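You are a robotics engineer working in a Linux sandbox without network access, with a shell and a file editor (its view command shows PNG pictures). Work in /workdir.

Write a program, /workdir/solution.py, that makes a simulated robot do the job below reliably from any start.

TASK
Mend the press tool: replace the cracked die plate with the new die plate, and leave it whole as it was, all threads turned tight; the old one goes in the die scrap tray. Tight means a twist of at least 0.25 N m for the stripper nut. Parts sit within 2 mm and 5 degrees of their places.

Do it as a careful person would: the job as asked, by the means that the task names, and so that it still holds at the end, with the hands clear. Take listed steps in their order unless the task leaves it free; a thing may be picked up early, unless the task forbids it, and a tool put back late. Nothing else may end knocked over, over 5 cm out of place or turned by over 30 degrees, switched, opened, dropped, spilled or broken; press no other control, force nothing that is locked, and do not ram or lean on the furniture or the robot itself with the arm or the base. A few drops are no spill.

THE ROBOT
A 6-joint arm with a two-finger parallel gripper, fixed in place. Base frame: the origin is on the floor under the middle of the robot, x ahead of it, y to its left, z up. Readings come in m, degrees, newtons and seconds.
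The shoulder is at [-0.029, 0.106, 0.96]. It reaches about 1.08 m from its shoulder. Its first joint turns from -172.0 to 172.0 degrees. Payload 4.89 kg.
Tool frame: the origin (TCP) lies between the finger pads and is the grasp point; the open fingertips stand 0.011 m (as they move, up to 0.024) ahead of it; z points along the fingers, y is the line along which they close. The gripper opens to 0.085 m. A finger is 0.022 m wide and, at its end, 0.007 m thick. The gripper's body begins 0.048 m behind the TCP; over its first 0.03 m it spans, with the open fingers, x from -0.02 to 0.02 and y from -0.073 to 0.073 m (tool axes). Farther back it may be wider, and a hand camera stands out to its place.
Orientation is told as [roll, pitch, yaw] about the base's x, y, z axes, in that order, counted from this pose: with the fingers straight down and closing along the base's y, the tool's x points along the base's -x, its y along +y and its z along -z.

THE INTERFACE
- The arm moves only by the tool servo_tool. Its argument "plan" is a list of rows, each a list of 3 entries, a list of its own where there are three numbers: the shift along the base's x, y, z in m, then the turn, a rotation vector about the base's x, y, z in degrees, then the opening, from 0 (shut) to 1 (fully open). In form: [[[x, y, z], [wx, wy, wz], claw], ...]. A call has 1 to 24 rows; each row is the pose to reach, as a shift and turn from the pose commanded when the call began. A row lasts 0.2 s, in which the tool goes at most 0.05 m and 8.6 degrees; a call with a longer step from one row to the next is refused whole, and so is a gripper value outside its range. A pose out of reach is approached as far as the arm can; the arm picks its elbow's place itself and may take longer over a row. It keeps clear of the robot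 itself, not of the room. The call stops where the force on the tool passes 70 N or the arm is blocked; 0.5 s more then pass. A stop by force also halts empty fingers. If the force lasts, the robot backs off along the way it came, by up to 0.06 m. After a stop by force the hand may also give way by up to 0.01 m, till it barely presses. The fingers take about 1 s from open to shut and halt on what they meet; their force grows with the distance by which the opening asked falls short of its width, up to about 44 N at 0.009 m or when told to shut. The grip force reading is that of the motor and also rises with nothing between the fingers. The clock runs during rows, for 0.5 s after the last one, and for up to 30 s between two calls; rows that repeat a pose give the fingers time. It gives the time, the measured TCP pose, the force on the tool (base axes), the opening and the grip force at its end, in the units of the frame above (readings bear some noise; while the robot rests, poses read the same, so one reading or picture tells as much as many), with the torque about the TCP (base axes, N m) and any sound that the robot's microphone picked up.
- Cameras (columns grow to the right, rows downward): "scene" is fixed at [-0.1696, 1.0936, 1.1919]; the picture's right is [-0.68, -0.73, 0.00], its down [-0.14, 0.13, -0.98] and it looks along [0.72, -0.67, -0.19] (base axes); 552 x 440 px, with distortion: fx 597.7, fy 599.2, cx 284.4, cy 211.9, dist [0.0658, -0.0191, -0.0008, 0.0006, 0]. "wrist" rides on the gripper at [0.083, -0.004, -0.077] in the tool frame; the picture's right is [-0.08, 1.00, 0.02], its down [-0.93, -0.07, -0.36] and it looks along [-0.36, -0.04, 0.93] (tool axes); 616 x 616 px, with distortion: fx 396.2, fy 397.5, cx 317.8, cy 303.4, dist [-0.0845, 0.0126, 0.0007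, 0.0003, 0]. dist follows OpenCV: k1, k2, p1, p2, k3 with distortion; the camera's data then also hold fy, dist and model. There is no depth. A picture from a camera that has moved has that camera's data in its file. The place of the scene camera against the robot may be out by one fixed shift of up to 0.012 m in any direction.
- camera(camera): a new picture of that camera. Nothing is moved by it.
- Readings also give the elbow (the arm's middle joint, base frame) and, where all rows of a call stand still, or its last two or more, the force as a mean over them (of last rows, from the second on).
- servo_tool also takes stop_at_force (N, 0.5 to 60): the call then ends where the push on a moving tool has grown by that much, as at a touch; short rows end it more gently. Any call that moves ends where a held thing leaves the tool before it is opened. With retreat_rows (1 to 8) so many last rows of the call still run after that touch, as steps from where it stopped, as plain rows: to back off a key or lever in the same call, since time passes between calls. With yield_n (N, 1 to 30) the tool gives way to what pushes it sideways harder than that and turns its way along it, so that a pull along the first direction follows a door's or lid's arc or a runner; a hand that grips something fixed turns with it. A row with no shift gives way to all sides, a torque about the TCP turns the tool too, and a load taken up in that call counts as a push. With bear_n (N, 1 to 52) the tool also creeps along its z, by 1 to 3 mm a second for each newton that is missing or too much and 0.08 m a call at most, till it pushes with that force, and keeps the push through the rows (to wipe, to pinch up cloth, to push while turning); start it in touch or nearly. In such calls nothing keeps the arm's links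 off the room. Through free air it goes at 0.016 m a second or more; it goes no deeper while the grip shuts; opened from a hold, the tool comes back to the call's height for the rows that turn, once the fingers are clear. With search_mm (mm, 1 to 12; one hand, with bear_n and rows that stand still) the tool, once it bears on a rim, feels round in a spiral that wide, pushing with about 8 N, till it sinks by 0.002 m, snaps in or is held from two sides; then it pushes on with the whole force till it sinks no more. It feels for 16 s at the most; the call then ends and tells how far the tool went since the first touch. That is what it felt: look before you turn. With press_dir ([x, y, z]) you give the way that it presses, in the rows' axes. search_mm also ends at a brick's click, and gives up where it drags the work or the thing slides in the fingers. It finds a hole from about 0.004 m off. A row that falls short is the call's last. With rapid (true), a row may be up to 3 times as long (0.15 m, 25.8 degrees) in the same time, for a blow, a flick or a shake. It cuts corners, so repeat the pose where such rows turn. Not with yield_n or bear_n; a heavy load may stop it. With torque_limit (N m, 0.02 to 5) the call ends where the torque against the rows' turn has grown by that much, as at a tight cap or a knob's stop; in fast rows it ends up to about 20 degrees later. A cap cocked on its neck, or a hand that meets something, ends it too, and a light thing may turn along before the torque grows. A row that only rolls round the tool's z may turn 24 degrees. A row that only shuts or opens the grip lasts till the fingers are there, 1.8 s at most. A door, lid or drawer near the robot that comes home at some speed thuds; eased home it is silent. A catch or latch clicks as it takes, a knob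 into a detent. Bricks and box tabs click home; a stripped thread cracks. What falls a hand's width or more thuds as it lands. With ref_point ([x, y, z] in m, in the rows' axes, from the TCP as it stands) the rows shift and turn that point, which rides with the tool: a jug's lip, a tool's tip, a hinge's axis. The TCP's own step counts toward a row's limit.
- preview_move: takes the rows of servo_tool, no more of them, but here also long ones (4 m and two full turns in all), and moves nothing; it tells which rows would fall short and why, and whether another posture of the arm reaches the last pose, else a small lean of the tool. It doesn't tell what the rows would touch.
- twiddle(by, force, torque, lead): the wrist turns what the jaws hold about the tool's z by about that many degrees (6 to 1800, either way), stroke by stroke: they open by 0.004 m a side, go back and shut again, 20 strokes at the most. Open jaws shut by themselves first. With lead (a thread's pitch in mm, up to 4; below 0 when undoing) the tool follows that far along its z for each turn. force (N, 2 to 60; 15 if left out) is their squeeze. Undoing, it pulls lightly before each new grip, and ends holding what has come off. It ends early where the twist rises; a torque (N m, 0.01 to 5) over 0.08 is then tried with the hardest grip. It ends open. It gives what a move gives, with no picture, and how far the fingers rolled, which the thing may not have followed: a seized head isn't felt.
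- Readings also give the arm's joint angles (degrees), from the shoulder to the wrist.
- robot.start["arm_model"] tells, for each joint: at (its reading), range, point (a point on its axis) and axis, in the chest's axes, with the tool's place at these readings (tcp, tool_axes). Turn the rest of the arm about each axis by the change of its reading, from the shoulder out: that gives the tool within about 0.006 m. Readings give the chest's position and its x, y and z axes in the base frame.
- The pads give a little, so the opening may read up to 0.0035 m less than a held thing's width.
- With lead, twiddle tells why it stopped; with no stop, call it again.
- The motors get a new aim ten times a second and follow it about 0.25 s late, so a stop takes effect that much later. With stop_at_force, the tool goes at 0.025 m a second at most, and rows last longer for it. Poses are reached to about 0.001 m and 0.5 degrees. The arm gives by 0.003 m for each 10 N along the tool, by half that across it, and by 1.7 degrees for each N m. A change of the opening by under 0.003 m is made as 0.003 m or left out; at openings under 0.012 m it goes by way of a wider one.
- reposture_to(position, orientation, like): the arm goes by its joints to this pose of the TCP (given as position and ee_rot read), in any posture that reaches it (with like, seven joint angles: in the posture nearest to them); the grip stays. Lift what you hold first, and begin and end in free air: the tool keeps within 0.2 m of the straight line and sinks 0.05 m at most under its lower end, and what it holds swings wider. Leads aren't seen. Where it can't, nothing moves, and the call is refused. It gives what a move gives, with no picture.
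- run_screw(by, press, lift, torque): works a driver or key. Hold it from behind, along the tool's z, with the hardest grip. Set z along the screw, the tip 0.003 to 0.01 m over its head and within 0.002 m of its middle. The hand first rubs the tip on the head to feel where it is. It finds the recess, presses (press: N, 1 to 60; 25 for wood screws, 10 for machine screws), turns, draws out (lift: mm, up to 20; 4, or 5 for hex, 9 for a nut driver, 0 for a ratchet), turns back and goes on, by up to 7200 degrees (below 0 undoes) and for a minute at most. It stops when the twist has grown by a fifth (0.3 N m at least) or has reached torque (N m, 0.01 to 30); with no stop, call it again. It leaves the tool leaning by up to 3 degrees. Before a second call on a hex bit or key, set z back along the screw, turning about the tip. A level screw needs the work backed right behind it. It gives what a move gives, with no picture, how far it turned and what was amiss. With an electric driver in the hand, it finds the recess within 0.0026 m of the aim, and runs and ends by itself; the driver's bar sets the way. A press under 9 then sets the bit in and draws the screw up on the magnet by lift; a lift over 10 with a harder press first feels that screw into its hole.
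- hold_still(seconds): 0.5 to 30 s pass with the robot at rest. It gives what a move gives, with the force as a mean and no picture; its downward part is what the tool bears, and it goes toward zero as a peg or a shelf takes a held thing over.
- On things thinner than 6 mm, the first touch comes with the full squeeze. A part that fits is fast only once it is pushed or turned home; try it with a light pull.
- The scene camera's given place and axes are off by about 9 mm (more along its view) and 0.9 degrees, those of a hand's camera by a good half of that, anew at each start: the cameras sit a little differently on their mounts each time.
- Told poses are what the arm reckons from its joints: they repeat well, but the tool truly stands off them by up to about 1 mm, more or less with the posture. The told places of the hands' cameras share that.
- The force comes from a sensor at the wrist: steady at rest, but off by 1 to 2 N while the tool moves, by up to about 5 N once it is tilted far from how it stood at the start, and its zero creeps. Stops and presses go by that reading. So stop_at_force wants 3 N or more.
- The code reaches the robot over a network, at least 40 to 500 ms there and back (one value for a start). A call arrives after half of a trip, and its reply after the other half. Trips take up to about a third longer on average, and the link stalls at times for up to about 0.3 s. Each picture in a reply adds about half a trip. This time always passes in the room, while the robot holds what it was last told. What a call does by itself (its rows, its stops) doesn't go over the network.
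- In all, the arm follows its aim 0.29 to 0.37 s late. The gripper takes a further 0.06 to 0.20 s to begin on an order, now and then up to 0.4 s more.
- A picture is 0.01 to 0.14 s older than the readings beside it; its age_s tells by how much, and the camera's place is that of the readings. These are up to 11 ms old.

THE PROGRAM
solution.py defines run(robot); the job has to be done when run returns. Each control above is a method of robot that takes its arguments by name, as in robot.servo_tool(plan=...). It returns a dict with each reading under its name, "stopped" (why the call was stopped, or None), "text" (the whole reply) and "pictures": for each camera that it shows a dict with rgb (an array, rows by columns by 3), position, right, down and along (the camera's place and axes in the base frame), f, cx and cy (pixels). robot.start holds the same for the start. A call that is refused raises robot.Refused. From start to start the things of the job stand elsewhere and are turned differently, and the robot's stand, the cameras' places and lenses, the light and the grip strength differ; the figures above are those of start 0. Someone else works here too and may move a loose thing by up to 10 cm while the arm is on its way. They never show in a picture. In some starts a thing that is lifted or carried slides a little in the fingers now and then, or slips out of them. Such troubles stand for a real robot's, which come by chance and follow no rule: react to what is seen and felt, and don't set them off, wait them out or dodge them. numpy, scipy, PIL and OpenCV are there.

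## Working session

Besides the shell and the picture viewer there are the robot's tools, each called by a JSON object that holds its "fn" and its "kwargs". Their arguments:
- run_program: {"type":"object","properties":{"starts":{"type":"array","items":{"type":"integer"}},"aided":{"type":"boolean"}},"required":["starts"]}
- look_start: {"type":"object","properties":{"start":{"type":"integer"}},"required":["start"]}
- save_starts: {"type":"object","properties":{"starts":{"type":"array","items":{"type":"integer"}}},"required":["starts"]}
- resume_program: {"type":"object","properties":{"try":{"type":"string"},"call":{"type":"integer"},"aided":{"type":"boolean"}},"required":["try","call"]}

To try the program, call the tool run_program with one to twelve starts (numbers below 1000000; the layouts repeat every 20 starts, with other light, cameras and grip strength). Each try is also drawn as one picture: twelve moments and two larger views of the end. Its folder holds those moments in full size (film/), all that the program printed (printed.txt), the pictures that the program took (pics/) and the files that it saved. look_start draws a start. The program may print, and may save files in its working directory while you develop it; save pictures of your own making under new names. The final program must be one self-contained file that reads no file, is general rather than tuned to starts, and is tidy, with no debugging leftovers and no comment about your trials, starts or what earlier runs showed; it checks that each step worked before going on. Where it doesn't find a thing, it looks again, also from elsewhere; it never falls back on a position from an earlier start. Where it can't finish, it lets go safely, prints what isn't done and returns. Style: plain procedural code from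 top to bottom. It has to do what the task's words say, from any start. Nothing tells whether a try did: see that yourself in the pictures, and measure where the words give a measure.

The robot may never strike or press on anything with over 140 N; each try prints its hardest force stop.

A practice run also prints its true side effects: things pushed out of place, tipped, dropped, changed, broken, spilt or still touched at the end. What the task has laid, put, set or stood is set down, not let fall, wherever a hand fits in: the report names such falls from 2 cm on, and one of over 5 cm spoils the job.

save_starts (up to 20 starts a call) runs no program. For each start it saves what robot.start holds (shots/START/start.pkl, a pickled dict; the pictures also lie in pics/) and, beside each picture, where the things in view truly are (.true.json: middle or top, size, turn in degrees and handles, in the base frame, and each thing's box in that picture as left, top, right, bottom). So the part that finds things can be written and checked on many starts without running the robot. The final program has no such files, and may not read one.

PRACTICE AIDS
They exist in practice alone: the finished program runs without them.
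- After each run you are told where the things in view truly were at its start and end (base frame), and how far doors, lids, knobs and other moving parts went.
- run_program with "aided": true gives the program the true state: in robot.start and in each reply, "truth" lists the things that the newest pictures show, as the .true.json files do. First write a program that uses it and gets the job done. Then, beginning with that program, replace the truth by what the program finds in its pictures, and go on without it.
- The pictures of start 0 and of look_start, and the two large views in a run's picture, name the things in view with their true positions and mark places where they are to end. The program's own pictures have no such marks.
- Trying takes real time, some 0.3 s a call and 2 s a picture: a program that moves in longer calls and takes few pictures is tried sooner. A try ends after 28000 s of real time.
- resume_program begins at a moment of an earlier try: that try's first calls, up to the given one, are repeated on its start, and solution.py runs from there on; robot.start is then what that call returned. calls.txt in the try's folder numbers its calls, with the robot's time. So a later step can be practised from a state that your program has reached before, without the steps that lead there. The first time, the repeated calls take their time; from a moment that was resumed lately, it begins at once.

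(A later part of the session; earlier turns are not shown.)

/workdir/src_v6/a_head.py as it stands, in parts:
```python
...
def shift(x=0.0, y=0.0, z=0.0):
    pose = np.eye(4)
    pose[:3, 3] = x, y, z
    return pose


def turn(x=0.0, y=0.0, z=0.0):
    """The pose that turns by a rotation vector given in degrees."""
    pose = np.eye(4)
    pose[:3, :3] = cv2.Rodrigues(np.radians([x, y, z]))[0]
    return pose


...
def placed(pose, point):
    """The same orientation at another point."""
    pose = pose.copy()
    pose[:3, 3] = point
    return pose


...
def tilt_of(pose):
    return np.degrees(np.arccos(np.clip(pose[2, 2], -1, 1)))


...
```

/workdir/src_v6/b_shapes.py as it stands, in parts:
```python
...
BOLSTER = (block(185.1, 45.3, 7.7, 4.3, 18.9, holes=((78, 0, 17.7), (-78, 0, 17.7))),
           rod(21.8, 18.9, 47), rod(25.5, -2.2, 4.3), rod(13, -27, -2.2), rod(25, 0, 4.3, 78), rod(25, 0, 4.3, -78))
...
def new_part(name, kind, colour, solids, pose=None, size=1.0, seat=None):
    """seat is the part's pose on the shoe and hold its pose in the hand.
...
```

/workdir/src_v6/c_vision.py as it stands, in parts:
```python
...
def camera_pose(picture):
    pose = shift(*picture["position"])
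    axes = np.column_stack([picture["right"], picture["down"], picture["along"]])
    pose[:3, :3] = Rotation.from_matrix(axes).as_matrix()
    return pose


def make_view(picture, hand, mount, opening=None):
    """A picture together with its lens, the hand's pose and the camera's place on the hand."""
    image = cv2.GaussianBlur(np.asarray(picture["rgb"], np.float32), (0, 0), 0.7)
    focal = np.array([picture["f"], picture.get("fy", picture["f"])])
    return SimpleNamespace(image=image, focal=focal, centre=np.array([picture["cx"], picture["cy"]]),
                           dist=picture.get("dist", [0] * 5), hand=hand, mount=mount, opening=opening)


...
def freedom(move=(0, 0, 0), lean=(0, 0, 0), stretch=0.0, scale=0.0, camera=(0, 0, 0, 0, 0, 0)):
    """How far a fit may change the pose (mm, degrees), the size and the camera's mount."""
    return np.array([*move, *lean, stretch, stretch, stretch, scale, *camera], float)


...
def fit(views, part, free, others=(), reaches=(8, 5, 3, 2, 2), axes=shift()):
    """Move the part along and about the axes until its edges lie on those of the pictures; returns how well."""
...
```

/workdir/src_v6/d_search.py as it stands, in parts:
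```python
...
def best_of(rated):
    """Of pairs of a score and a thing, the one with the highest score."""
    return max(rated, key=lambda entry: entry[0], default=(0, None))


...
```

{"fn": "run_program", "kwargs": {"starts": [200,201,202,203,204,205,206,207,208,209,210,211], "aided": false}}

```text
start 200: the program ran to its end; ended at 1452 s after 450 calls; force stops 0; side effects: none; picture: runs/034_start200/film.png
truly, at the start (base frame, m): new die plate middle [0.66, 0.2, 0.749], turned -97.0 degrees; strip guide plate middle [0.754, 0.398, 0.78], turned -103.0 degrees; stripper plate middle [0.754, 0.398, 0.789], turned -103.0 degrees; stop collar middle [0.771, 0.47, 0.789], turned -103.0 degrees; stop collar middle [0.737, 0.325, 0.789], turned -103.0 degrees; punch bolster middle [0.754, 0.398, 0.825], turned -103.0 degrees; stripper nut middle [0.761, 0.426, 0.802], turned -103.0 degrees; stripper nut middle [0.748, 0.369, 0.802], turned -103.0 degrees; cracked die plate middle [0.754, 0.398, 0.77], turned -103.0 degrees; die scrap tray top [0.806, 0.095, 0.746], turned -101.0 degrees
truly, at the end (base frame, m): new die plate middle [0.754, 0.398, 0.77], turned -103.0 degrees; strip guide plate middle [0.754, 0.398, 0.78], turned -103.0 degrees; stripper plate middle [0.754, 0.398, 0.789], turned -103.0 degrees; stop collar middle [0.771, 0.47, 0.789], turned -103.0 degrees; stop collar middle [0.737, 0.325, 0.789], turned -103.0 degrees; punch bolster middle [0.754, 0.398, 0.825], turned -103.0 degrees; stripper nut middle [0.761, 0.427, 0.802], turned 40.0 degrees; stripper nut middle [0.747, 0.369, 0.802], turned 19.0 degrees; cracked die plate middle [0.806, 0.095, 0.753], turned -102.0 degrees; die scrap tray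 top [0.807, 0.095, 0.746], turned -101.0 degrees; die scrap tray middle [0.807, 0.095, 0.759], turned -101.0 degrees; die shoe middle [0.754, 0.398, 0.789], turned -103.0 degrees; leaflet middle [1.012, 0.383, 0.877], turned -86.0 degrees
The left nut is tight: it took 0.37 N m.
The right nut is tight: it took 0.38 N m.
The press tool is mended and the cracked die plate is in the scrap tray.

start 201: the program ran to its end; ended at 1942 s after 551 calls; force stops 0; side effects: none; picture: runs/034_start201/film.png
truly, at the start (base frame, m): new die plate middle [0.584, 0.145, 0.746], turned -143.0 degrees; strip guide plate middle [0.694, 0.372, 0.779], turned -92.0 degrees; stripper plate middle [0.694, 0.372, 0.787], turned -92.0 degrees; stop collar middle [0.697, 0.449, 0.788], turned -92.0 degrees; stop collar middle [0.692, 0.295, 0.788], turned -92.0 degrees; punch bolster middle [0.694, 0.372, 0.825], turned -92.0 degrees; stripper nut middle [0.695, 0.403, 0.801], turned -92.0 degrees; stripper nut middle [0.693, 0.342, 0.801], turned -92.0 degrees; cracked die plate middle [0.694, 0.372, 0.768], turned -92.0 degrees; die shoe middle [0.694, 0.372, 0.788], turned -92.0 degrees
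truly, at the end (base frame, m): new die plate middle [0.682, 0.389, 0.768], turned -92.0 degrees; strip guide plate middle [0.682, 0.389, 0.779], turned -92.0 degrees; stripper plate middle [0.682, 0.39, 0.787], turned -92.0 degrees; stop collar middle [0.685, 0.466, 0.788], turned -92.0 degrees; stop collar middle [0.68, 0.313, 0.788], turned -92.0 degrees; punch bolster middle [0.682, 0.39, 0.825], turned -92.0 degrees; stripper nut middle [0.683, 0.42, 0.801], turned -20.0 degrees; stripper nut middle [0.681, 0.359, 0.801], turned -121.0 degrees; cracked die plate middle [0.807, 0.072, 0.75], turned -78.0 degrees; die scrap tray top [0.807, 0.074, 0.744], turned -77.0 degrees; die scrap tray middle [0.807, 0.074, 0.758], turned -77.0 degrees; die shoe middle [0.682, 0.39, 0.788], turned -92.0 degrees; leaflet middle [0.957, 0.44, 0.883], turned -96.0 degrees
The new die plate: the fingers met something on the way.
The left nut is tight: it took 0.40 N m.
The right nut is tight: it took 0.42 N m.
The punch bolster: it does not go down onto its seat.
The press tool is mended and the cracked die plate is in the scrap tray.

start 202: the program ran to its end; ended at 1711 s after 452 calls; force stops 0; side effects: none; picture: runs/034_start202/film.png
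truly, at the start (base frame, m): new die plate middle [0.67, 0.284, 0.746], turned 89.0 degrees; strip guide plate middle [0.802, 0.381, 0.781], turned -97.0 degrees; stripper plate middle [0.802, 0.381, 0.791], turned -97.0 degrees; stop collar middle [0.812, 0.465, 0.791], turned -97.0 degrees; stop collar middle [0.792, 0.298, 0.791], turned -97.0 degrees; punch bolster middle [0.802, 0.381, 0.832], turned -97.0 degrees; stripper nut middle [0.806, 0.414, 0.806], turned -97.0 degrees; stripper nut middle [0.798, 0.348, 0.806], turned -97.0 degrees; cracked die plate middle [0.802, 0.381, 0.769], turned -97.0 degrees; die scrap tray top [0.88, 0.107, 0.742], turned -59.0 degrees
truly, at the end (base frame, m): new die plate middle [0.802, 0.381, 0.769], turned 83.0 degrees; strip guide plate middle [0.802, 0.381, 0.781], turned -97.0 degrees; stripper plate middle [0.802, 0.381, 0.791], turned -97.0 degrees; stop collar middle [0.812, 0.464, 0.791], turned -97.0 degrees; stop collar middle [0.792, 0.298, 0.791], turned -97.0 degrees; punch bolster middle [0.802, 0.381, 0.832], turned -97.0 degrees; stripper nut middle [0.806, 0.414, 0.806], turned -103.0 degrees; stripper nut middle [0.798, 0.348, 0.806], turned -97.0 degrees; cracked die plate middle [0.881, 0.105, 0.75], turned -59.0 degrees; die scrap tray top [0.88, 0.107, 0.742], turned -59.0 degrees; die scrap tray middle [0.88, 0.107, 0.755], turned -59.0 degrees; die shoe middle [0.802, 0.381, 0.791], turned -97.0 degrees; leaflet middle [1.045, 0.469, 0.868], turned -106.0 degrees
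The left nut is tight: it took 0.43 N m.
The right nut is tight: it took 0.55 N m.
The press tool is mended and the cracked die plate is in the scrap tray.

start 203: the program ran to its end; ended at 1566 s after 460 calls; force stops 0; side effects: none; picture: runs/034_start203/film.png
truly, at the start (base frame, m): new die plate middle [0.677, -0.014, 0.756], turned 81.0 degrees; strip guide plate middle [0.879, 0.129, 0.791], turned -93.0 degrees; stripper plate middle [0.879, 0.129, 0.8], turned -93.0 degrees; stop collar middle [0.882, 0.211, 0.8], turned -93.0 degrees; stop collar middle [0.875, 0.046, 0.8], turned -93.0 degrees; punch bolster middle [0.879, 0.129, 0.841], turned -93.0 degrees; stripper nut middle [0.88, 0.161, 0.815], turned -93.0 degrees; stripper nut middle [0.877, 0.096, 0.815], turned -93.0 degrees; cracked die plate middle [0.879, 0.129, 0.779], turned -93.0 degrees; die scrap tray top [0.696, -0.18, 0.752], turned -174.0 degrees; die scrap tray middle [0.696, -0.18, 0.765], turned -174.0 degrees
truly, at the end (base frame, m): new die plate middle [0.879, 0.129, 0.779], turned 87.0 degrees; strip guide plate middle [0.879, 0.129, 0.791], turned -92.0 degrees; stripper plate middle [0.878, 0.129, 0.8], turned -93.0 degrees; stop collar middle [0.882, 0.211, 0.8], turned -93.0 degrees; stop collar middle [0.875, 0.046, 0.8], turned -93.0 degrees; punch bolster middle [0.878, 0.129, 0.841], turned -92.0 degrees; stripper nut middle [0.88, 0.162, 0.815], turned -152.0 degrees; stripper nut middle [0.877, 0.096, 0.815], turned -158.0 degrees; cracked die plate middle [0.695, -0.18, 0.76], turned 6.0 degrees; die scrap tray top [0.696, -0.18, 0.752], turned -174.0 degrees; die scrap tray middle [0.696, -0.18, 0.765], turned -174.0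 degrees; die shoe middle [0.878, 0.129, 0.8], turned -92.0 degrees
The left nut is tight: it took 0.42 N m.
The right nut is tight: it took 0.42 N m.
The press tool is mended and the cracked die plate is in the scrap tray.

start 204: the program ran to its end; ended at 1435 s after 432 calls; force stops 0; side effects: none; picture: runs/034_start204/film.png
truly, at the start (base frame, m): new die plate middle [0.584, -0.229, 0.744], turned 62.0 degrees; strip guide plate middle [0.77, 0.1, 0.775], turned -85.0 degrees; stripper plate middle [0.77, 0.1, 0.783], turned -85.0 degrees; stop collar middle [0.763, 0.173, 0.783], turned -85.0 degrees; stop collar middle [0.777, 0.027, 0.783], turned -85.0 degrees; punch bolster middle [0.77, 0.1, 0.819], turned -85.0 degrees; stripper nut middle [0.767, 0.129, 0.796], turned -85.0 degrees; stripper nut middle [0.773, 0.071, 0.796], turned -85.0 degrees; cracked die plate middle [0.77, 0.1, 0.764], turned -85.0 degrees; die scrap tray top [0.723, -0.149, 0.741], turned -83.0 degrees
truly, at the end (base frame, m): new die plate middle [0.77, 0.1, 0.764], turned 96.0 degrees; strip guide plate middle [0.77, 0.1, 0.775], turned -85.0 degrees; stripper plate middle [0.77, 0.1, 0.783], turned -84.0 degrees; stop collar middle [0.763, 0.173, 0.783], turned -87.0 degrees; stop collar middle [0.777, 0.027, 0.783], turned -85.0 degrees; punch bolster middle [0.77, 0.1, 0.819], turned -84.0 degrees; stripper nut middle [0.767, 0.129, 0.796], turned -99.0 degrees; stripper nut middle [0.773, 0.071, 0.796], turned -94.0 degrees; cracked die plate middle [0.724, -0.151, 0.748], turned -83.0 degrees; die scrap tray top [0.723, -0.149, 0.741], turned -83.0 degrees; die scrap tray middle [0.723, -0.149, 0.754], turned -83.0 degrees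; die shoe middle [0.77, 0.1, 0.783], turned -84.0 degrees; leaflet middle [1.094, 0.013, 0.862], turned -95.0 degrees
The left nut is tight: it took 0.57 N m.
The right nut is tight: it took 0.40 N m.
The press tool is mended and the cracked die plate is in the scrap tray.

start 205: the program ran to its end; ended at 1548 s after 458 calls; force stops 0; side effects: none; picture: runs/034_start205/film.png
truly, at the start (base frame, m): new die plate middle [0.626, -0.204, 0.745], turned -142.0 degrees; strip guide plate middle [0.718, -0.315, 0.776], turned -164.0 degrees; stripper plate middle [0.718, -0.315, 0.784], turned -164.0 degrees; stop collar middle [0.788, -0.296, 0.784], turned -164.0 degrees; stop collar middle [0.649, -0.335, 0.784], turned -164.0 degrees; punch bolster middle [0.718, -0.315, 0.82], turned -164.0 degrees; stripper nut middle [0.746, -0.307, 0.797], turned -164.0 degrees; stripper nut middle [0.691, -0.323, 0.797], turned -164.0 degrees; cracked die plate middle [0.718, -0.315, 0.766], turned -164.0 degrees; die scrap tray top [0.515, -0.482, 0.743], turned -37.0 degrees; die scrap tray middle [0.515, -0.482, 0.755], turned -37.0 degrees; die shoe middle [0.718, -0.315, 0.784], turned -164.0 degrees
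truly, at the end (base frame, m): new die plate middle [0.718, -0.315, 0.766], turned -164.0 degrees; strip guide plate middle [0.718, -0.315, 0.776], turned -165.0 degrees; stripper plate middle [0.718, -0.315, 0.784], turned -164.0 degrees; stop collar middle [0.788, -0.296, 0.784], turned -164.0 degrees; stop collar middle [0.649, -0.335, 0.784], turned -164.0 degrees; punch bolster middle [0.718, -0.315, 0.82], turned -164.0 degrees; stripper nut middle [0.746, -0.308, 0.797], turned 74.0 degrees; stripper nut middle [0.691, -0.323, 0.797], turned 72.0 degrees; cracked die plate middle [0.513, -0.481, 0.749], turned 144.0 degrees; die scrap tray top [0.515, -0.482, 0.743], turned -36.0 degrees; die scrap tray middle [0.515, -0.482, 0.755], turned -36.0 degrees; die shoe middle [0.718, -0.315, 0.784], turned -164.0 degrees
The left nut is tight: it took 0.39 N m.
The right nut is tight: it took 0.36 N m.
The press tool is mended and the cracked die plate is in the scrap tray.

start 206: the program ran to its end; ended at 1611 s after 480 calls; force stops 0; side effects: none; picture: runs/034_start206/film.png
truly, at the start (base frame, m): new die plate middle [0.545, 0.368, 0.753], turned 98.0 degrees; strip guide plate middle [0.646, 0.43, 0.788], turned -75.0 degrees; stripper plate middle [0.646, 0.43, 0.797], turned -75.0 degrees; stop collar middle [0.625, 0.511, 0.797], turned -75.0 degrees; stop collar middle [0.667, 0.35, 0.797], turned -75.0 degrees; punch bolster middle [0.646, 0.43, 0.838], turned -75.0 degrees; stripper nut middle [0.638, 0.462, 0.812], turned -75.0 degrees; stripper nut middle [0.655, 0.398, 0.812], turned -75.0 degrees; cracked die plate middle [0.646, 0.43, 0.776], turned -75.0 degrees; die scrap tray top [0.677, 0.137,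 0.749], turned 108.0 degrees
truly, at the end (base frame, m): new die plate middle [0.646, 0.43, 0.776], turned 105.0 degrees; strip guide plate middle [0.646, 0.43, 0.788], turned -75.0 degrees; stripper plate middle [0.646, 0.43, 0.797], turned -75.0 degrees; stop collar middle [0.626, 0.511, 0.797], turned -75.0 degrees; stop collar middle [0.667, 0.35, 0.797], turned -75.0 degrees; punch bolster middle [0.646, 0.43, 0.838], turned -75.0 degrees; stripper nut middle [0.638, 0.462, 0.812], turned -72.0 degrees; stripper nut middle [0.655, 0.398, 0.812], turned -71.0 degrees; cracked die plate middle [0.676, 0.137, 0.757], turned -72.0 degrees; die scrap tray top [0.677, 0.137, 0.749], turned 108.0 degrees; die scrap tray middle [0.677, 0.137, 0.763], turned 108.0 degrees; die shoe middle [0.646, 0.43, 0.797], turned -75.0 degrees; leaflet middle [0.97, 0.455, 0.869], turned -88.0 degrees
The new die plate: it slipped out of the fingers.
The left nut is tight: it took 0.37 N m.
The right nut is tight: it took 0.40 N m.
The press tool is mended and the cracked die plate is in the scrap tray.

start 207: the program ran to its end; ended at 1465 s after 419 calls; force stops 0; side effects: none; picture: runs/034_start207/film.png
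truly, at the start (base frame, m): new die plate middle [0.608, -0.255, 0.741], turned -78.0 degrees; strip guide plate middle [0.787, 0.109, 0.776], turned -102.0 degrees; stripper plate middle [0.787, 0.109, 0.785], turned -102.0 degrees; stop collar middle [0.804, 0.189, 0.785], turned -102.0 degrees; stop collar middle [0.77, 0.03, 0.785], turned -102.0 degrees; punch bolster middle [0.787, 0.109, 0.825], turned -102.0 degrees; stripper nut middle [0.794, 0.141, 0.8], turned -102.0 degrees; stripper nut middle [0.78, 0.078, 0.8], turned -102.0 degrees; cracked die plate middle [0.787, 0.109, 0.764], turned -102.0 degrees; die scrap tray top [0.835, -0.193, 0.738], turned -65.0 degrees
truly, at the end (base frame, m): new die plate middle [0.787, 0.109, 0.764], turned -102.0 degrees; strip guide plate middle [0.787, 0.109, 0.776], turned -102.0 degrees; stripper plate middle [0.787, 0.109, 0.785], turned -102.0 degrees; stop collar middle [0.804, 0.189, 0.785], turned -102.0 degrees; stop collar middle [0.77, 0.03, 0.785], turned -102.0 degrees; punch bolster middle [0.787, 0.109, 0.825], turned -102.0 degrees; stripper nut middle [0.794, 0.141, 0.799], turned -173.0 degrees; stripper nut middle [0.78, 0.078, 0.799], turned -94.0 degrees; cracked die plate middle [0.836, -0.192, 0.746], turned -64.0 degrees; die scrap tray top [0.835, -0.193, 0.738], turned -65.0 degrees; die scrap tray middle [0.835, -0.193, 0.753], turned -65.0 degrees; die shoe middle [0.787, 0.109, 0.785], turned -102.0 degrees; leaflet middle [1.027, 0.142, 0.868], turned -103.0 degrees
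The left nut is tight: it took 0.38 N m.
The right nut is tight: it took 0.41 N m.
The press tool is mended and the cracked die plate is in the scrap tray.

start 208: the program ran to its end; ended at 1713 s after 526 calls; force stops 0; side effects: none; picture: runs/034_start208/film.png
truly, at the start (base frame, m): new die plate middle [0.574, 0.295, 0.745], turned -92.0 degrees; strip guide plate middle [0.67, 0.455, 0.776], turned -103.0 degrees; stripper plate middle [0.67, 0.455, 0.785], turned -103.0 degrees; stop collar middle [0.687, 0.527, 0.785], turned -103.0 degrees; stop collar middle [0.654, 0.382, 0.785], turned -103.0 degrees; punch bolster middle [0.67, 0.455, 0.821], turned -103.0 degrees; stripper nut middle [0.677, 0.483, 0.798], turned -103.0 degrees; stripper nut middle [0.664, 0.426, 0.798], turned -103.0 degrees; cracked die plate middle [0.67, 0.455, 0.766], turned -103.0 degrees
truly, at the end (base frame, m): new die plate middle [0.67, 0.455, 0.766], turned -103.0 degrees; strip guide plate middle [0.67, 0.455, 0.776], turned -103.0 degrees; stripper plate middle [0.67, 0.455, 0.785], turned -103.0 degrees; stop collar middle [0.687, 0.527, 0.785], turned -103.0 degrees; stop collar middle [0.654, 0.382, 0.785], turned -103.0 degrees; punch bolster middle [0.67, 0.455, 0.821], turned -103.0 degrees; stripper nut middle [0.677, 0.483, 0.798], turned -61.0 degrees; stripper nut middle [0.664, 0.426, 0.798], turned -13.0 degrees; cracked die plate middle [0.603, 0.054, 0.749], turned -107.0 degrees; die scrap tray top [0.603, 0.053, 0.743], turned 74.0 degrees; die scrap tray middle [0.603, 0.053, 0.757], turned 74.0 degrees; die shoe middle [0.67, 0.455, 0.785], turned -103.0 degrees
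The stripper plate: it slipped out of the fingers.
The left nut: the fingers did not shut on it.
The left nut is tight: it took 0.44 N m.
The right nut is tight: it took 0.39 N m.
The press tool is mended and the cracked die plate is in the scrap tray.

start 209: the program ran to its end; ended at 1591 s after 504 calls; force stops 0; side effects: none; picture: runs/034_start209/film.png
truly, at the start (base frame, m): new die plate middle [0.448, 0.388, 0.741], turned 137.0 degrees; strip guide plate middle [0.54, 0.57, 0.774], turned -70.0 degrees; stripper plate middle [0.54, 0.57, 0.784], turned -70.0 degrees; stop collar middle [0.513, 0.645, 0.784], turned -70.0 degrees; stop collar middle [0.567, 0.495, 0.784], turned -70.0 degrees; punch bolster middle [0.54, 0.57, 0.823], turned -70.0 degrees; stripper nut middle [0.529, 0.6, 0.798], turned -70.0 degrees; stripper nut middle [0.551, 0.54, 0.798], turned -70.0 degrees; cracked die plate middle [0.54, 0.57, 0.763], turned -70.0 degrees; die scrap tray top [0.637, 0.317, 0.737], turned -62.0 degrees
truly, at the end (base frame, m): new die plate middle [0.54, 0.57, 0.763], turned 110.0 degrees; strip guide plate middle [0.54, 0.57, 0.774], turned -70.0 degrees; stripper plate middle [0.54, 0.57, 0.784], turned -70.0 degrees; stop collar middle [0.513, 0.645, 0.784], turned -70.0 degrees; stop collar middle [0.567, 0.495, 0.784], turned -70.0 degrees; punch bolster middle [0.54, 0.57, 0.823], turned -70.0 degrees; stripper nut middle [0.529, 0.6, 0.798], turned -47.0 degrees; stripper nut middle [0.551, 0.54, 0.798], turned -29.0 degrees; cracked die plate middle [0.637, 0.318, 0.745], turned -62.0 degrees; die scrap tray top [0.637, 0.317, 0.737], turned -62.0 degrees; die scrap tray middle [0.637, 0.317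, 0.751], turned -62.0 degrees; die shoe middle [0.54, 0.57, 0.784], turned -70.0 degrees; leaflet middle [0.719, 0.678, 0.864], turned -83.0 degrees
The left nut is tight: it took 0.37 N m.
The right nut is tight: it took 0.46 N m.
The press tool is mended and the cracked die plate is in the scrap tray.

start 210: the program ran to its end; ended at 1960 s after 582 calls; force stops 0; side effects: none; picture: runs/034_start210/film.png
truly, at the start (base frame, m): new die plate middle [0.677, 0.037, 0.755], turned -65.0 degrees; strip guide plate middle [0.792, 0.258, 0.786], turned -112.0 degrees; stripper plate middle [0.792, 0.258, 0.794], turned -112.0 degrees; stop collar middle [0.819, 0.326, 0.794], turned -112.0 degrees; stop collar middle [0.766, 0.19, 0.794], turned -112.0 degrees; punch bolster middle [0.792, 0.258, 0.83], turned -112.0 degrees; stripper nut middle [0.803, 0.285, 0.807], turned -112.0 degrees; stripper nut middle [0.782, 0.231, 0.807], turned -112.0 degrees; cracked die plate middle [0.792, 0.258, 0.776], turned -112.0 degrees; die scrap tray top [0.841, -0.077, 0.752], turned -117.0 degrees
truly, at the end (base frame, m): new die plate middle [0.793, 0.258, 0.776], turned -112.0 degrees; strip guide plate middle [0.793, 0.258, 0.786], turned -111.0 degrees; stripper plate middle [0.793, 0.258, 0.794], turned -112.0 degrees; stop collar middle [0.82, 0.326, 0.794], turned -110.0 degrees; stop collar middle [0.766, 0.19, 0.794], turned -111.0 degrees; punch bolster middle [0.793, 0.258, 0.83], turned -111.0 degrees; stripper nut middle [0.804, 0.285, 0.807], turned 69.0 degrees; stripper nut middle [0.782, 0.231, 0.807], turned -24.0 degrees; cracked die plate middle [0.843, -0.077, 0.759], turned -117.0 degrees; die scrap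 tray top [0.842, -0.078, 0.752], turned -117.0 degrees; die scrap tray middle [0.842, -0.078, 0.765], turned -117.0 degrees; die shoe middle [0.793, 0.258, 0.794], turned -111.0 degrees; leaflet middle [1.049, 0.292, 0.882], turned -91.0 degrees
The guide plate: it slipped out of the fingers.
The left nut is tight: it took 0.48 N m.
The right nut is tight: it took 0.37 N m.
The cracked die plate: it slipped out of the fingers.
The press tool is mended and the cracked die plate is in the scrap tray.

start 211: the program ran to its end; ended at 1366 s after 441 calls; force stops 0; side effects: none; picture: runs/034_start211/film.png
truly, at the start (base frame, m): new die plate middle [0.523, 0.167, 0.745], turned 155.0 degrees; strip guide plate middle [0.576, 0.557, 0.779], turned -82.0 degrees; stripper plate middle [0.576, 0.557, 0.788], turned -82.0 degrees; stop collar middle [0.565, 0.636, 0.788], turned -82.0 degrees; stop collar middle [0.587, 0.479, 0.788], turned -82.0 degrees; punch bolster middle [0.576, 0.557, 0.826], turned -82.0 degrees; stripper nut middle [0.571, 0.588, 0.802], turned -82.0 degrees; stripper nut middle [0.58, 0.526, 0.802], turned -82.0 degrees; cracked die plate middle [0.576, 0.557, 0.768], turned -82.0 degrees; die scrap tray top [0.699, 0.338, 0.742], turned -66.0 degrees
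truly, at the end (base frame, m): new die plate middle [0.575, 0.557, 0.768], turned 98.0 degrees; strip guide plate middle [0.575, 0.557, 0.779], turned -82.0 degrees; stripper plate middle [0.575, 0.557, 0.788], turned -82.0 degrees; stop collar middle [0.564, 0.636, 0.788], turned -82.0 degrees; stop collar middle [0.586, 0.479, 0.788], turned -82.0 degrees; punch bolster middle [0.575, 0.557, 0.826], turned -82.0 degrees; stripper nut middle [0.57, 0.588, 0.802], turned -125.0 degrees; stripper nut middle [0.579, 0.526, 0.802], turned -165.0 degrees; cracked die plate middle [0.7, 0.338, 0.749], turned -66.0 degrees; die scrap tray top [0.699, 0.338, 0.742], turned -66.0 degrees; die scrap tray middle [0.699, 0.338, 0.756], turned -66.0 degrees; die shoe middle [0.575, 0.557, 0.788], turned -82.0 degrees; leaflet middle [0.921, 0.58, 0.863], turned -84.0 degrees
The left nut is tight: it took 0.40 N m.
The right nut is tight: it took 0.45 N m.
The press tool is mended and the cracked die plate is in the scrap tray.
```

View /workdir/runs/034_start201/film.png

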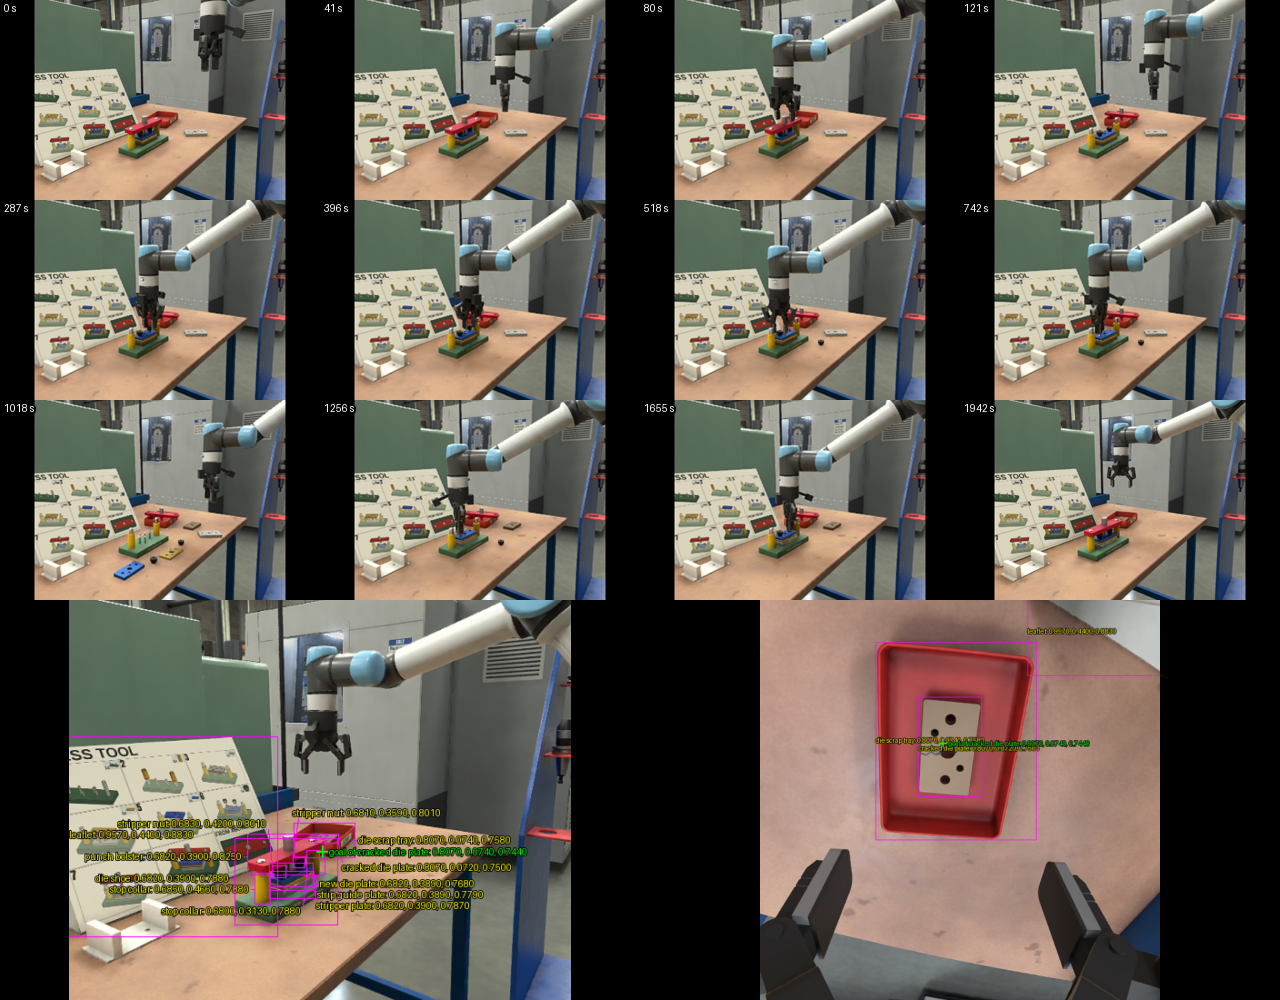

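```bash
cd /workdir; ls runs/034_start201 runs/034_start201/pics | head -30; ls runs/034_start201/pics | wc -l; sed -n 1,5p runs/034_start201/calls.txt | cut -c1-300; cat runs/034_start201/printed.txt
```

```text
runs/034_start201:
calls.txt
film
film.png
pics
printed.txt
solution.py

runs/034_start201/pics:
000_scene.json
000_scene.png
000_wrist.json
000_wrist.png
002_wrist.json
002_wrist.png
005_wrist.json
005_wrist.png
007_wrist.json
007_wrist.png
010_wrist.json
010_wrist.png
012_wrist.json
012_wrist.png
025_wrist.json
025_wrist.png
029_wrist.json
029_wrist.png
032_wrist.json
032_wrist.png
035_wrist.json
212
1 2.6 s servo_tool
2 2.8 s camera
3 5.7 s servo_tool
4 6.0 s camera
5 10.0 s servo_tool
The new die plate: the fingers met something on the way.
The left nut is tight: it took 0.40 N m.
The right nut is tight: it took 0.42 N m.
The punch bolster: it does not go down onto its seat.
The press tool is mended and the cracked die plate is in the scrap tray.
```

```bash
cd /workdir && ls runs/034_start201/pics/*.png | tail -26 | xargs -n1 basename | tr '\n' ' '; sed -n 440,551p runs/034_start201/calls.txt | tr '\n' ';' | sed 's/servo_tool/s/g'; cat dev/mont.py; cat runs/034_start201/pics/002_wrist.json; cat dev/dv.py
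```

```text
492_wrist.png 495_wrist.png 507_wrist.png 509_wrist.png 514_wrist.png 518_wrist.png 523_wrist.png 526_wrist.png 529_wrist.png 536_wrist.png 544_wrist.png 546_wrist.png 548_wrist.png 550_wrist.png 553_wrist.png 555_wrist.png 559_wrist.png 567_wrist.png 571_wrist.png 580_wrist.png 583_wrist.png 585_wrist.png 593_wrist.png 596_wrist.png 604_wrist.png 606_wrist.png 440 1580.7 s camera;441 1655.5 s twiddle;442 1655.7 s camera;443 1660.5 s s;444 1662.4 s s;445 1663.5 s s;446 1664.6 s s;447 1665.7 s s;448 1666.8 s s;449 1669.4 s s;450 1671.7 s s;451 1673.8 s s;452 1679.3 s s;453 1681.6 s s;454 1681.9 s camera;455 1687.6 s s;456 1687.8 s camera;457 1689.8 s s;458 1693.5 s s;459 1696.2 s s;460 1698.3 s s;461 1698.5 s camera;462 1700.2 s s;463 1705.8 s s;464 1708.5 s s;465 1708.7 s camera;466 1710.6 s s;467 1711.9 s s;468 1713.2 s s;469 1714.7 s s;470 1714.9 s camera;471 1717.4 s s;472 1718.9 s s;473 1719.1 s camera;474 1737.0 s s;475 1738.4 s s;476 1738.7 s camera;477 1750.0 s s;478 1751.6 s s;479 1753.1 s s;480 1758.9 s s;481 1761.4 s s;482 1761.6 s camera;483 1763.3 s s;484 1764.6 s s;485 1767.3 s s;486 1768.8 s s;487 1771.4 s s;488 1773.0 s s;489 1776.6 s s;490 1776.8 s camera;491 1798.7 s s;492 1799.0 s camera;493 1824.1 s s;494 1824.3 s camera;495 1828.4 s s;496 1828.6 s camera;497 1834.5 s s;498 1837.3 s s;499 1837.6 s camera;500 1840.5 s s;501 1840.7 s camera;502 1847.2 s s;503 1848.5 s s;504 1848.8 s camera;505 1850.7 s s;506 1854.5 s s;507 1857.2 s s;508 1858.5 s s;509 1859.8 s s;510 1861.1 s s;511 1863.0 s s;512 1863.2 s camera;513 1864.9 s s;514 1870.5 s s;515 1873.3 s s;516 1873.6 s camera;517 1875.3 s s;518 1876.6 s s;519 1877.9 s s;520 1882.2 s s;521 1884.1 s s;522 1886.2 s s;523 1887.9 s s;524 1890.2 s s;525 1890.5 s camera;526 1896.2 s s;527 1898.7 s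 s;528 1899.0 s camera;529 1903.1 s s;530 1903.3 s camera;531 1905.3 s s;532 1908.8 s s;533 1911.5 s s;534 1912.8 s s;535 1914.2 s s;536 1915.4 s s;537 1917.8 s s;538 1918.0 s camera;539 1919.6 s s;540 1923.8 s s;541 1924.1 s camera;542 1925.7 s s;543 1926.9 s s;544 1929.8 s s;545 1931.5 s s;546 1934.4 s s;547 1936.1 s s;548 1938.2 s s;549 1938.4 s camera;550 1941.1 s s;551 1941.4 s camera;import sys, numpy as np
from PIL import Image, ImageDraw
out=sys.argv[1]; cols=int(sys.argv[2]); sc=float(sys.argv[3]); fs=sys.argv[4:]
ims=[]
for f in fs:
    crop=None
    if '@' in f: f,c=f.split('@'); crop=tuple(map(int,c.split(',')))
    im=Image.open(f).convert('RGB')
    if crop: im=im.crop(crop)
    im=im.resize((int(im.width*sc),int(im.height*sc)),Image.LANCZOS)
    ImageDraw.Draw(im).text((3,3),'/'.join(f.split('/')[-3:]).replace('/pics',''),fill=(255,255,0))
    ims.append(im)
w=max(i.width for i in ims);h=max(i.height for i in ims)
rows=(len(ims)+cols-1)//cols
M=Image.new('RGB',(w*cols,h*rows))
for k,i in enumerate(ims): M.paste(i,((k%cols)*w,(k//cols)*h))
M.save(out)
{"position": [0.5596, 0.2496, 1.1663], "right": [-0.529, 0.8484, 0.0207], "down": [0.7535, 0.4583, 0.4713], "along": [0.3904, 0.2649, -0.8817], "f": 437.6, "cx": 295.0, "cy": 310.1, "fy": 437.5, "dist": [-0.0943, 0.018, 0.0004, -0.0006, 0], "model": "radial", "age_s": 0.051}import glob,pickle,sys
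for f in sorted(glob.glob('/workdir/src/*.py')): exec(compile(open(f).read(),f,'exec'))
np.set_printoptions(precision=2,suppress=True,linewidth=200)
def V(d,mount=None):
    if isinstance(d,str): d=pickle.load(open(glob.glob(d)[0],'rb'))
    H=shift(*d['p']); H[:3,:3]=d['R']
    m=inverse(H)@camera_pose(d['pic'])
    v=make_view(d['pic'],H,m,d['o']); v.truth=d['truth']; v.tag=d['tag']; v.told=camera_pose(d['pic']); v.rgb=d['pic']['rgb']
    return v
def unify(vs):
    m=vs[0].mount
    for v in vs: v.hand=v.told@inverse(m); v.mount=m
    return m
def draw(v,parts,k=2,others=(),crop=True):
    im=cv2.resize(np.clip(v.image,0,255).astype(np.uint8),None,fx=k,fy=k,interpolation=cv2.INTER_CUBIC); al=[]
    for p in parts:
        m=match_edges(v,p,others,2)
        if not m: continue
        px=project(v,apply(frame_of(p),m.points)); al.append(px)
        for q,t,o in zip(px,m.trust,m.offset):
            cv2.circle(im,tuple(np.round(((q+.5)*k-.5)*16).astype(int)),16,(0,255,0) if t>.5 and abs(o)<1.2 else (255,0,255),-1,cv2.LINE_AA,4)
    if crop and al:
        al=np.vstack(al); a=np.maximum((al.min(0)-15)*k,0).astype(int); b=((al.max(0)+15)*k).astype(int); im=im[a[1]:b[1],a[0]:b[0]]
    return im
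def sheet(ims,cols,cell=None,name='/workdir/dev/m.png'):
    if cell: ims=[cv2.resize(i,None,fx=cell/max(i.shape[:2]),fy=cell/max(i.shape[:2]),interpolation=cv2.INTER_AREA) for i in ims]
    h=max(i.shape[0] for i in ims); w=max(i.shape[1] for i in ims); M=np.zeros((h*((len(ims)+cols-1)//cols),w*cols,3),np.uint8)
    for k,i in enumerate(ims): M[k//cols*h:k//cols*h+i.shape[0],k%cols*w:k%cols*w+i.shape[1]]=i
    cv2.imwrite(name,M[...,::-1])
import json,time,os
def T(i,name):
    for f in sorted(glob.glob(f'/workdir/shots/{i%20}/pics/*.true.json')+glob.glob(f'/workdir/shots/{i%20+20}/pics/*.true.json')):
        for t in json.load(open(f))['things']:
            if t['name']==name and 'centre' in t: return t
def trace(*a): print(*a)
def L(run,n):
    d=pickle.load(open(glob.glob(f'/workdir/runs/{run}')[0]+'/v%03d.pkl'%n,'rb')); v=SimpleNamespace(**d['view']); v.image=cv2.imdecode(v.image,1).astype(np.float32)
    c=SimpleNamespace(**d['cell']); c.view=v; v.truth=d['truth']
    if hasattr(c,'bench'): fr=c.shoe.pose@turn(z=90); c.grid=apply(fr,level_grid((0,0),.6,GRID_STEP,0)); c.grid_axes=fr[:2,:2]; c.ground=np.zeros(c.grid.shape[:2],np.float32); c.by={p.name:p for p in c.parts}
    if not hasattr(c,'load'): c.load=None
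    return c,v
def G(run):
    import re
    txt=open(f'/workdir/runs/{run}/log.txt').read(); n=int(re.search(r'follow v(\d+) scrap tray',txt).group(1))
    c,_=L(run,n+1); vs=[L(run,k)[1] for k in range(1,n)]
    for v in vs: v.mount=c.mount
    c.bare=np.zeros(c.grid.shape[:2],bool); map_ground(c,vs); return c.grid,c.ground,c.bare,c.grid_axes
def LG(run,n):
    c,v=L(run,n); c.grid,c.ground,c.bare,c.grid_axes=G(run); return c,v
```

```bash
cd /workdir && P=runs/034_start201/pics; python dev/mont.py dev/m.png 4 0.6 $P/509_wrist.png $P/514_wrist.png $P/518_wrist.png $P/523_wrist.png $P/526_wrist.png $P/529_wrist.png $P/536_wrist.png $P/544_wrist.png $P/555_wrist.png $P/567_wrist.png $P/571_wrist.png $P/580_wrist.png; for n in 507 509 514 518 523 526 529 536 555 567 571 580; do echo $n $(cut -c1-90 $P/${n}_wrist.json); done
```

```text
507 {"position": [0.6941, 0.2929, 1.0058], "right": [-0.9985, -0.0505, 0.0216], "down": [-0.03
509 {"position": [0.7294, 0.0531, 1.0356], "right": [-0.2681, 0.9631, 0.021], "down": [0.8515,
514 {"position": [0.7299, 0.0545, 0.8668], "right": [-0.2574, 0.9661, 0.0195], "down": [0.857,
518 {"position": [0.6955, 0.2902, 0.9458], "right": [-0.9988, -0.0486, 0.0127], "down": [-0.03
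523 {"position": [0.6938, 0.2932, 0.9449], "right": [-0.9984, -0.0526, 0.02], "down": [-0.0372
526 {"position": [0.6939, 0.2932, 0.9448], "right": [-0.9984, -0.0526, 0.0209], "down": [-0.03
529 {"position": [0.6977, 0.2924, 0.9447], "right": [-0.9977, -0.0614, 0.0316], "down": [-0.03
536 {"position": [0.7277, 0.0543, 0.9023], "right": [-0.2552, 0.9667, 0.016], "down": [0.8562,
555 {"position": [0.6487, 0.2888, 1.006], "right": [-0.9985, -0.0521, 0.0193], "down": [-0.037
567 {"position": [0.73, 0.0551, 0.8645], "right": [-0.2558, 0.9665, 0.0232], "down": [0.8573,
571 {"position": [0.6827, 0.3111, 0.9434], "right": [-0.9985, -0.0516, 0.0224], "down": [-0.03
580 {"position": [0.6837, 0.3102, 1.0062], "right": [-0.998, -0.061, 0.0194], "down": [-0.0448
```

View /workdir/dev/m.png

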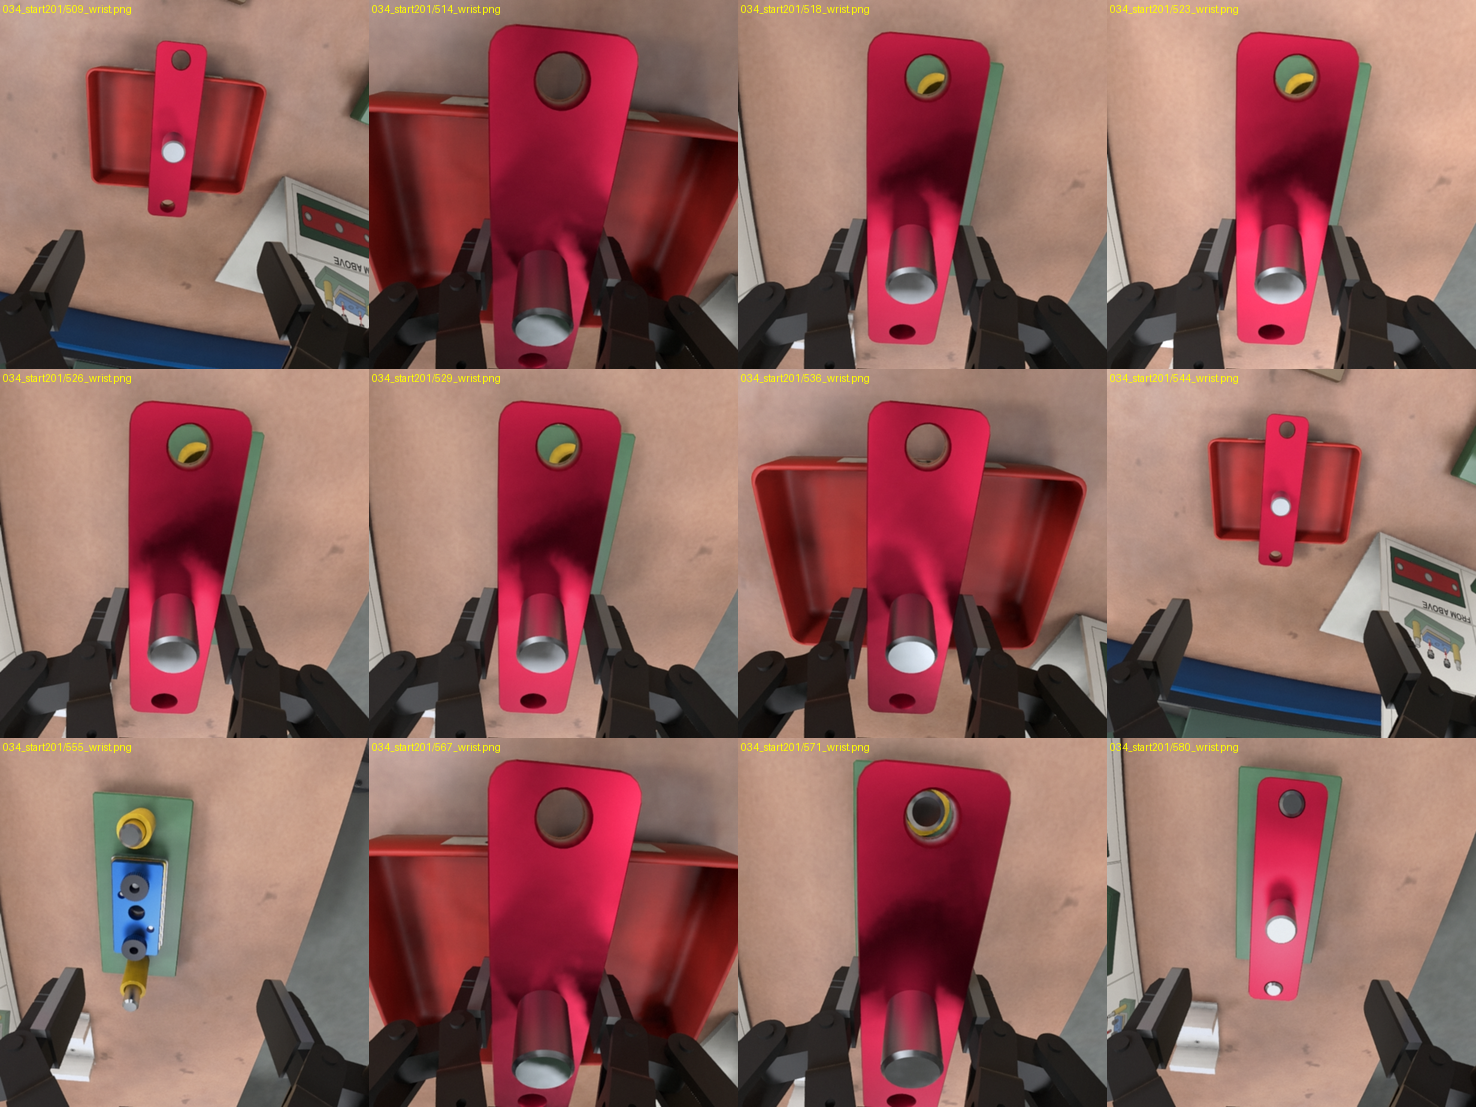

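```bash
cd /workdir && cat > dev/t40.py <<'E'
exec(open('/workdir/dev/dv.py').read())
def P(run,n):
    f=f'/workdir/runs/{run}/pics/{n:03d}_wrist'; p=json.load(open(f+'.json')); p['rgb']=cv2.imread(f+'.png')[...,::-1]; return p
run='034_start201'
for n in (514,518,536,567,571):
    p=P(run,n); cam=camera_pose(p)
    v=make_view(p,cam,np.eye(4),None)
    best=[]
    down=cam[:3,1]; yaw=np.degrees(np.arctan2(down[1],down[0]))
    for dz in np.arange(.085,.135,.004):
      for dy in (-4,0,4):
        b=new_part('b','bolster','red',BOLSTER,placed(turn(z=yaw+dy),cam[:3,3])@shift(.08,0,-dz),0.985)
        q=fit([v],b,freedom((8,8,8),(1,3,3)),(),(20,14,10,6,4,3,2)); best.append((q,b))
    q,b=best_of(best); print(n,round(q,2),(cam[2,3]-b.pose[2,3])*1000,tilt_of(b.pose),b.pose[:3,3]*1000)
E
python dev/t40.py; python - <<'E'
import glob,json
for s in (201,208):
    print(s,' '.join(f.split('/')[-1][:3]+':'+','.join('%d'%(1000*x) for x in json.load(open(f))['position']) for f in sorted(glob.glob(f'/workdir/runs/034_start{s}/pics/*wrist.json')) if 215<int(f.split('/')[-1][:3])<440))
E
```

```text
514 0.86 102.33734327618238 0.21851597417397986 [812.14  76.64 764.46]
518 0.95 121.76776438828318 0.4417939464370102 [691.9  375.57 824.03]
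536 0.93 121.15327162014621 0.16307971023504575 [810.94  76.17 781.15]
567 0.88 100.31172322615012 0.13383247202571028 [811.67  77.24 764.19]
571 0.71 99.70656932431021 0.6901959498132447 [678.26 394.09 843.69]
201 237:773,387,909 240:657,428,867 251:519,505,926 253:533,461,1015 255:693,293,1006 263:695,292,881 267:621,473,858 277:620,472,986 279:475,301,1015 281:694,293,1006 289:694,292,873 292:574,298,858 302:575,297,986 305:515,41,1015 308:694,292,1006 316:694,294,861 321:639,-21,857 331:638,138,985 334:694,292,1006 336:522,94,986 344:521,95,1035 346:426,66,986 349:637,137,986 351:512,325,925 353:696,293,1006 356:464,78,986 364:462,78,835 368:693,291,913 378:694,293,1006 380:575,296,986 387:574,296,838 390:694,294,912 399:694,293,1006 401:620,471,985 409:620,472,839 414:696,295,912 423:694,292,1005 425:519,505,926 433:549,397,847 436:695,324,920
208 216:424,437,1017 218:650,373,1008 226:651,373,883 229:487,454,861 236:487,454,988 238:555,206,1018 240:651,373,1007 248:651,373,876 253:655,176,860 262:654,175,988 265:483,550,1017 267:652,373,1008 276:650,374,862 279:542,572,859 288:542,570,988 290:651,373,1008 292:570,210,987 301:570,212,839 305:650,374,911 314:650,373,1008 316:655,175,988 323:655,175,841 327:651,374,912 336:651,373,1008 338:487,455,988 347:486,455,841 354:650,374,1009 356:553,367,988 358:650,374,1008 360:543,571,987 363:455,413,928 365:505,589,928 367:651,373,1008 369:583,393,988 377:526,413,1038 379:498,384,988 382:651,373,1008 384:544,571,987 386:455,415,928 388:505,588,928 390:651,373,1008 392:526,412,988 399:527,413,841 402:652,375,913 412:651,374,1008 414:454,413,928 425:455,414,978 427:459,400,928 429:650,374,1008 431:544,571,988 434:505,587,928 436:649,373,1007 438:572,382,928
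```

```bash
cd /workdir && P=runs/034_start201/pics; Q=runs/034_start208/pics; python dev/mont.py dev/m.png 4 0.55 $P/336_wrist.png $P/344_wrist.png $P/346_wrist.png $Q/347_wrist.png $Q/354_wrist.png $Q/369_wrist.png $Q/377_wrist.png $Q/379_wrist.png $Q/386_wrist.png $Q/414_wrist.png $Q/425_wrist.png $Q/427_wrist.png
```

```text
(no output)
```

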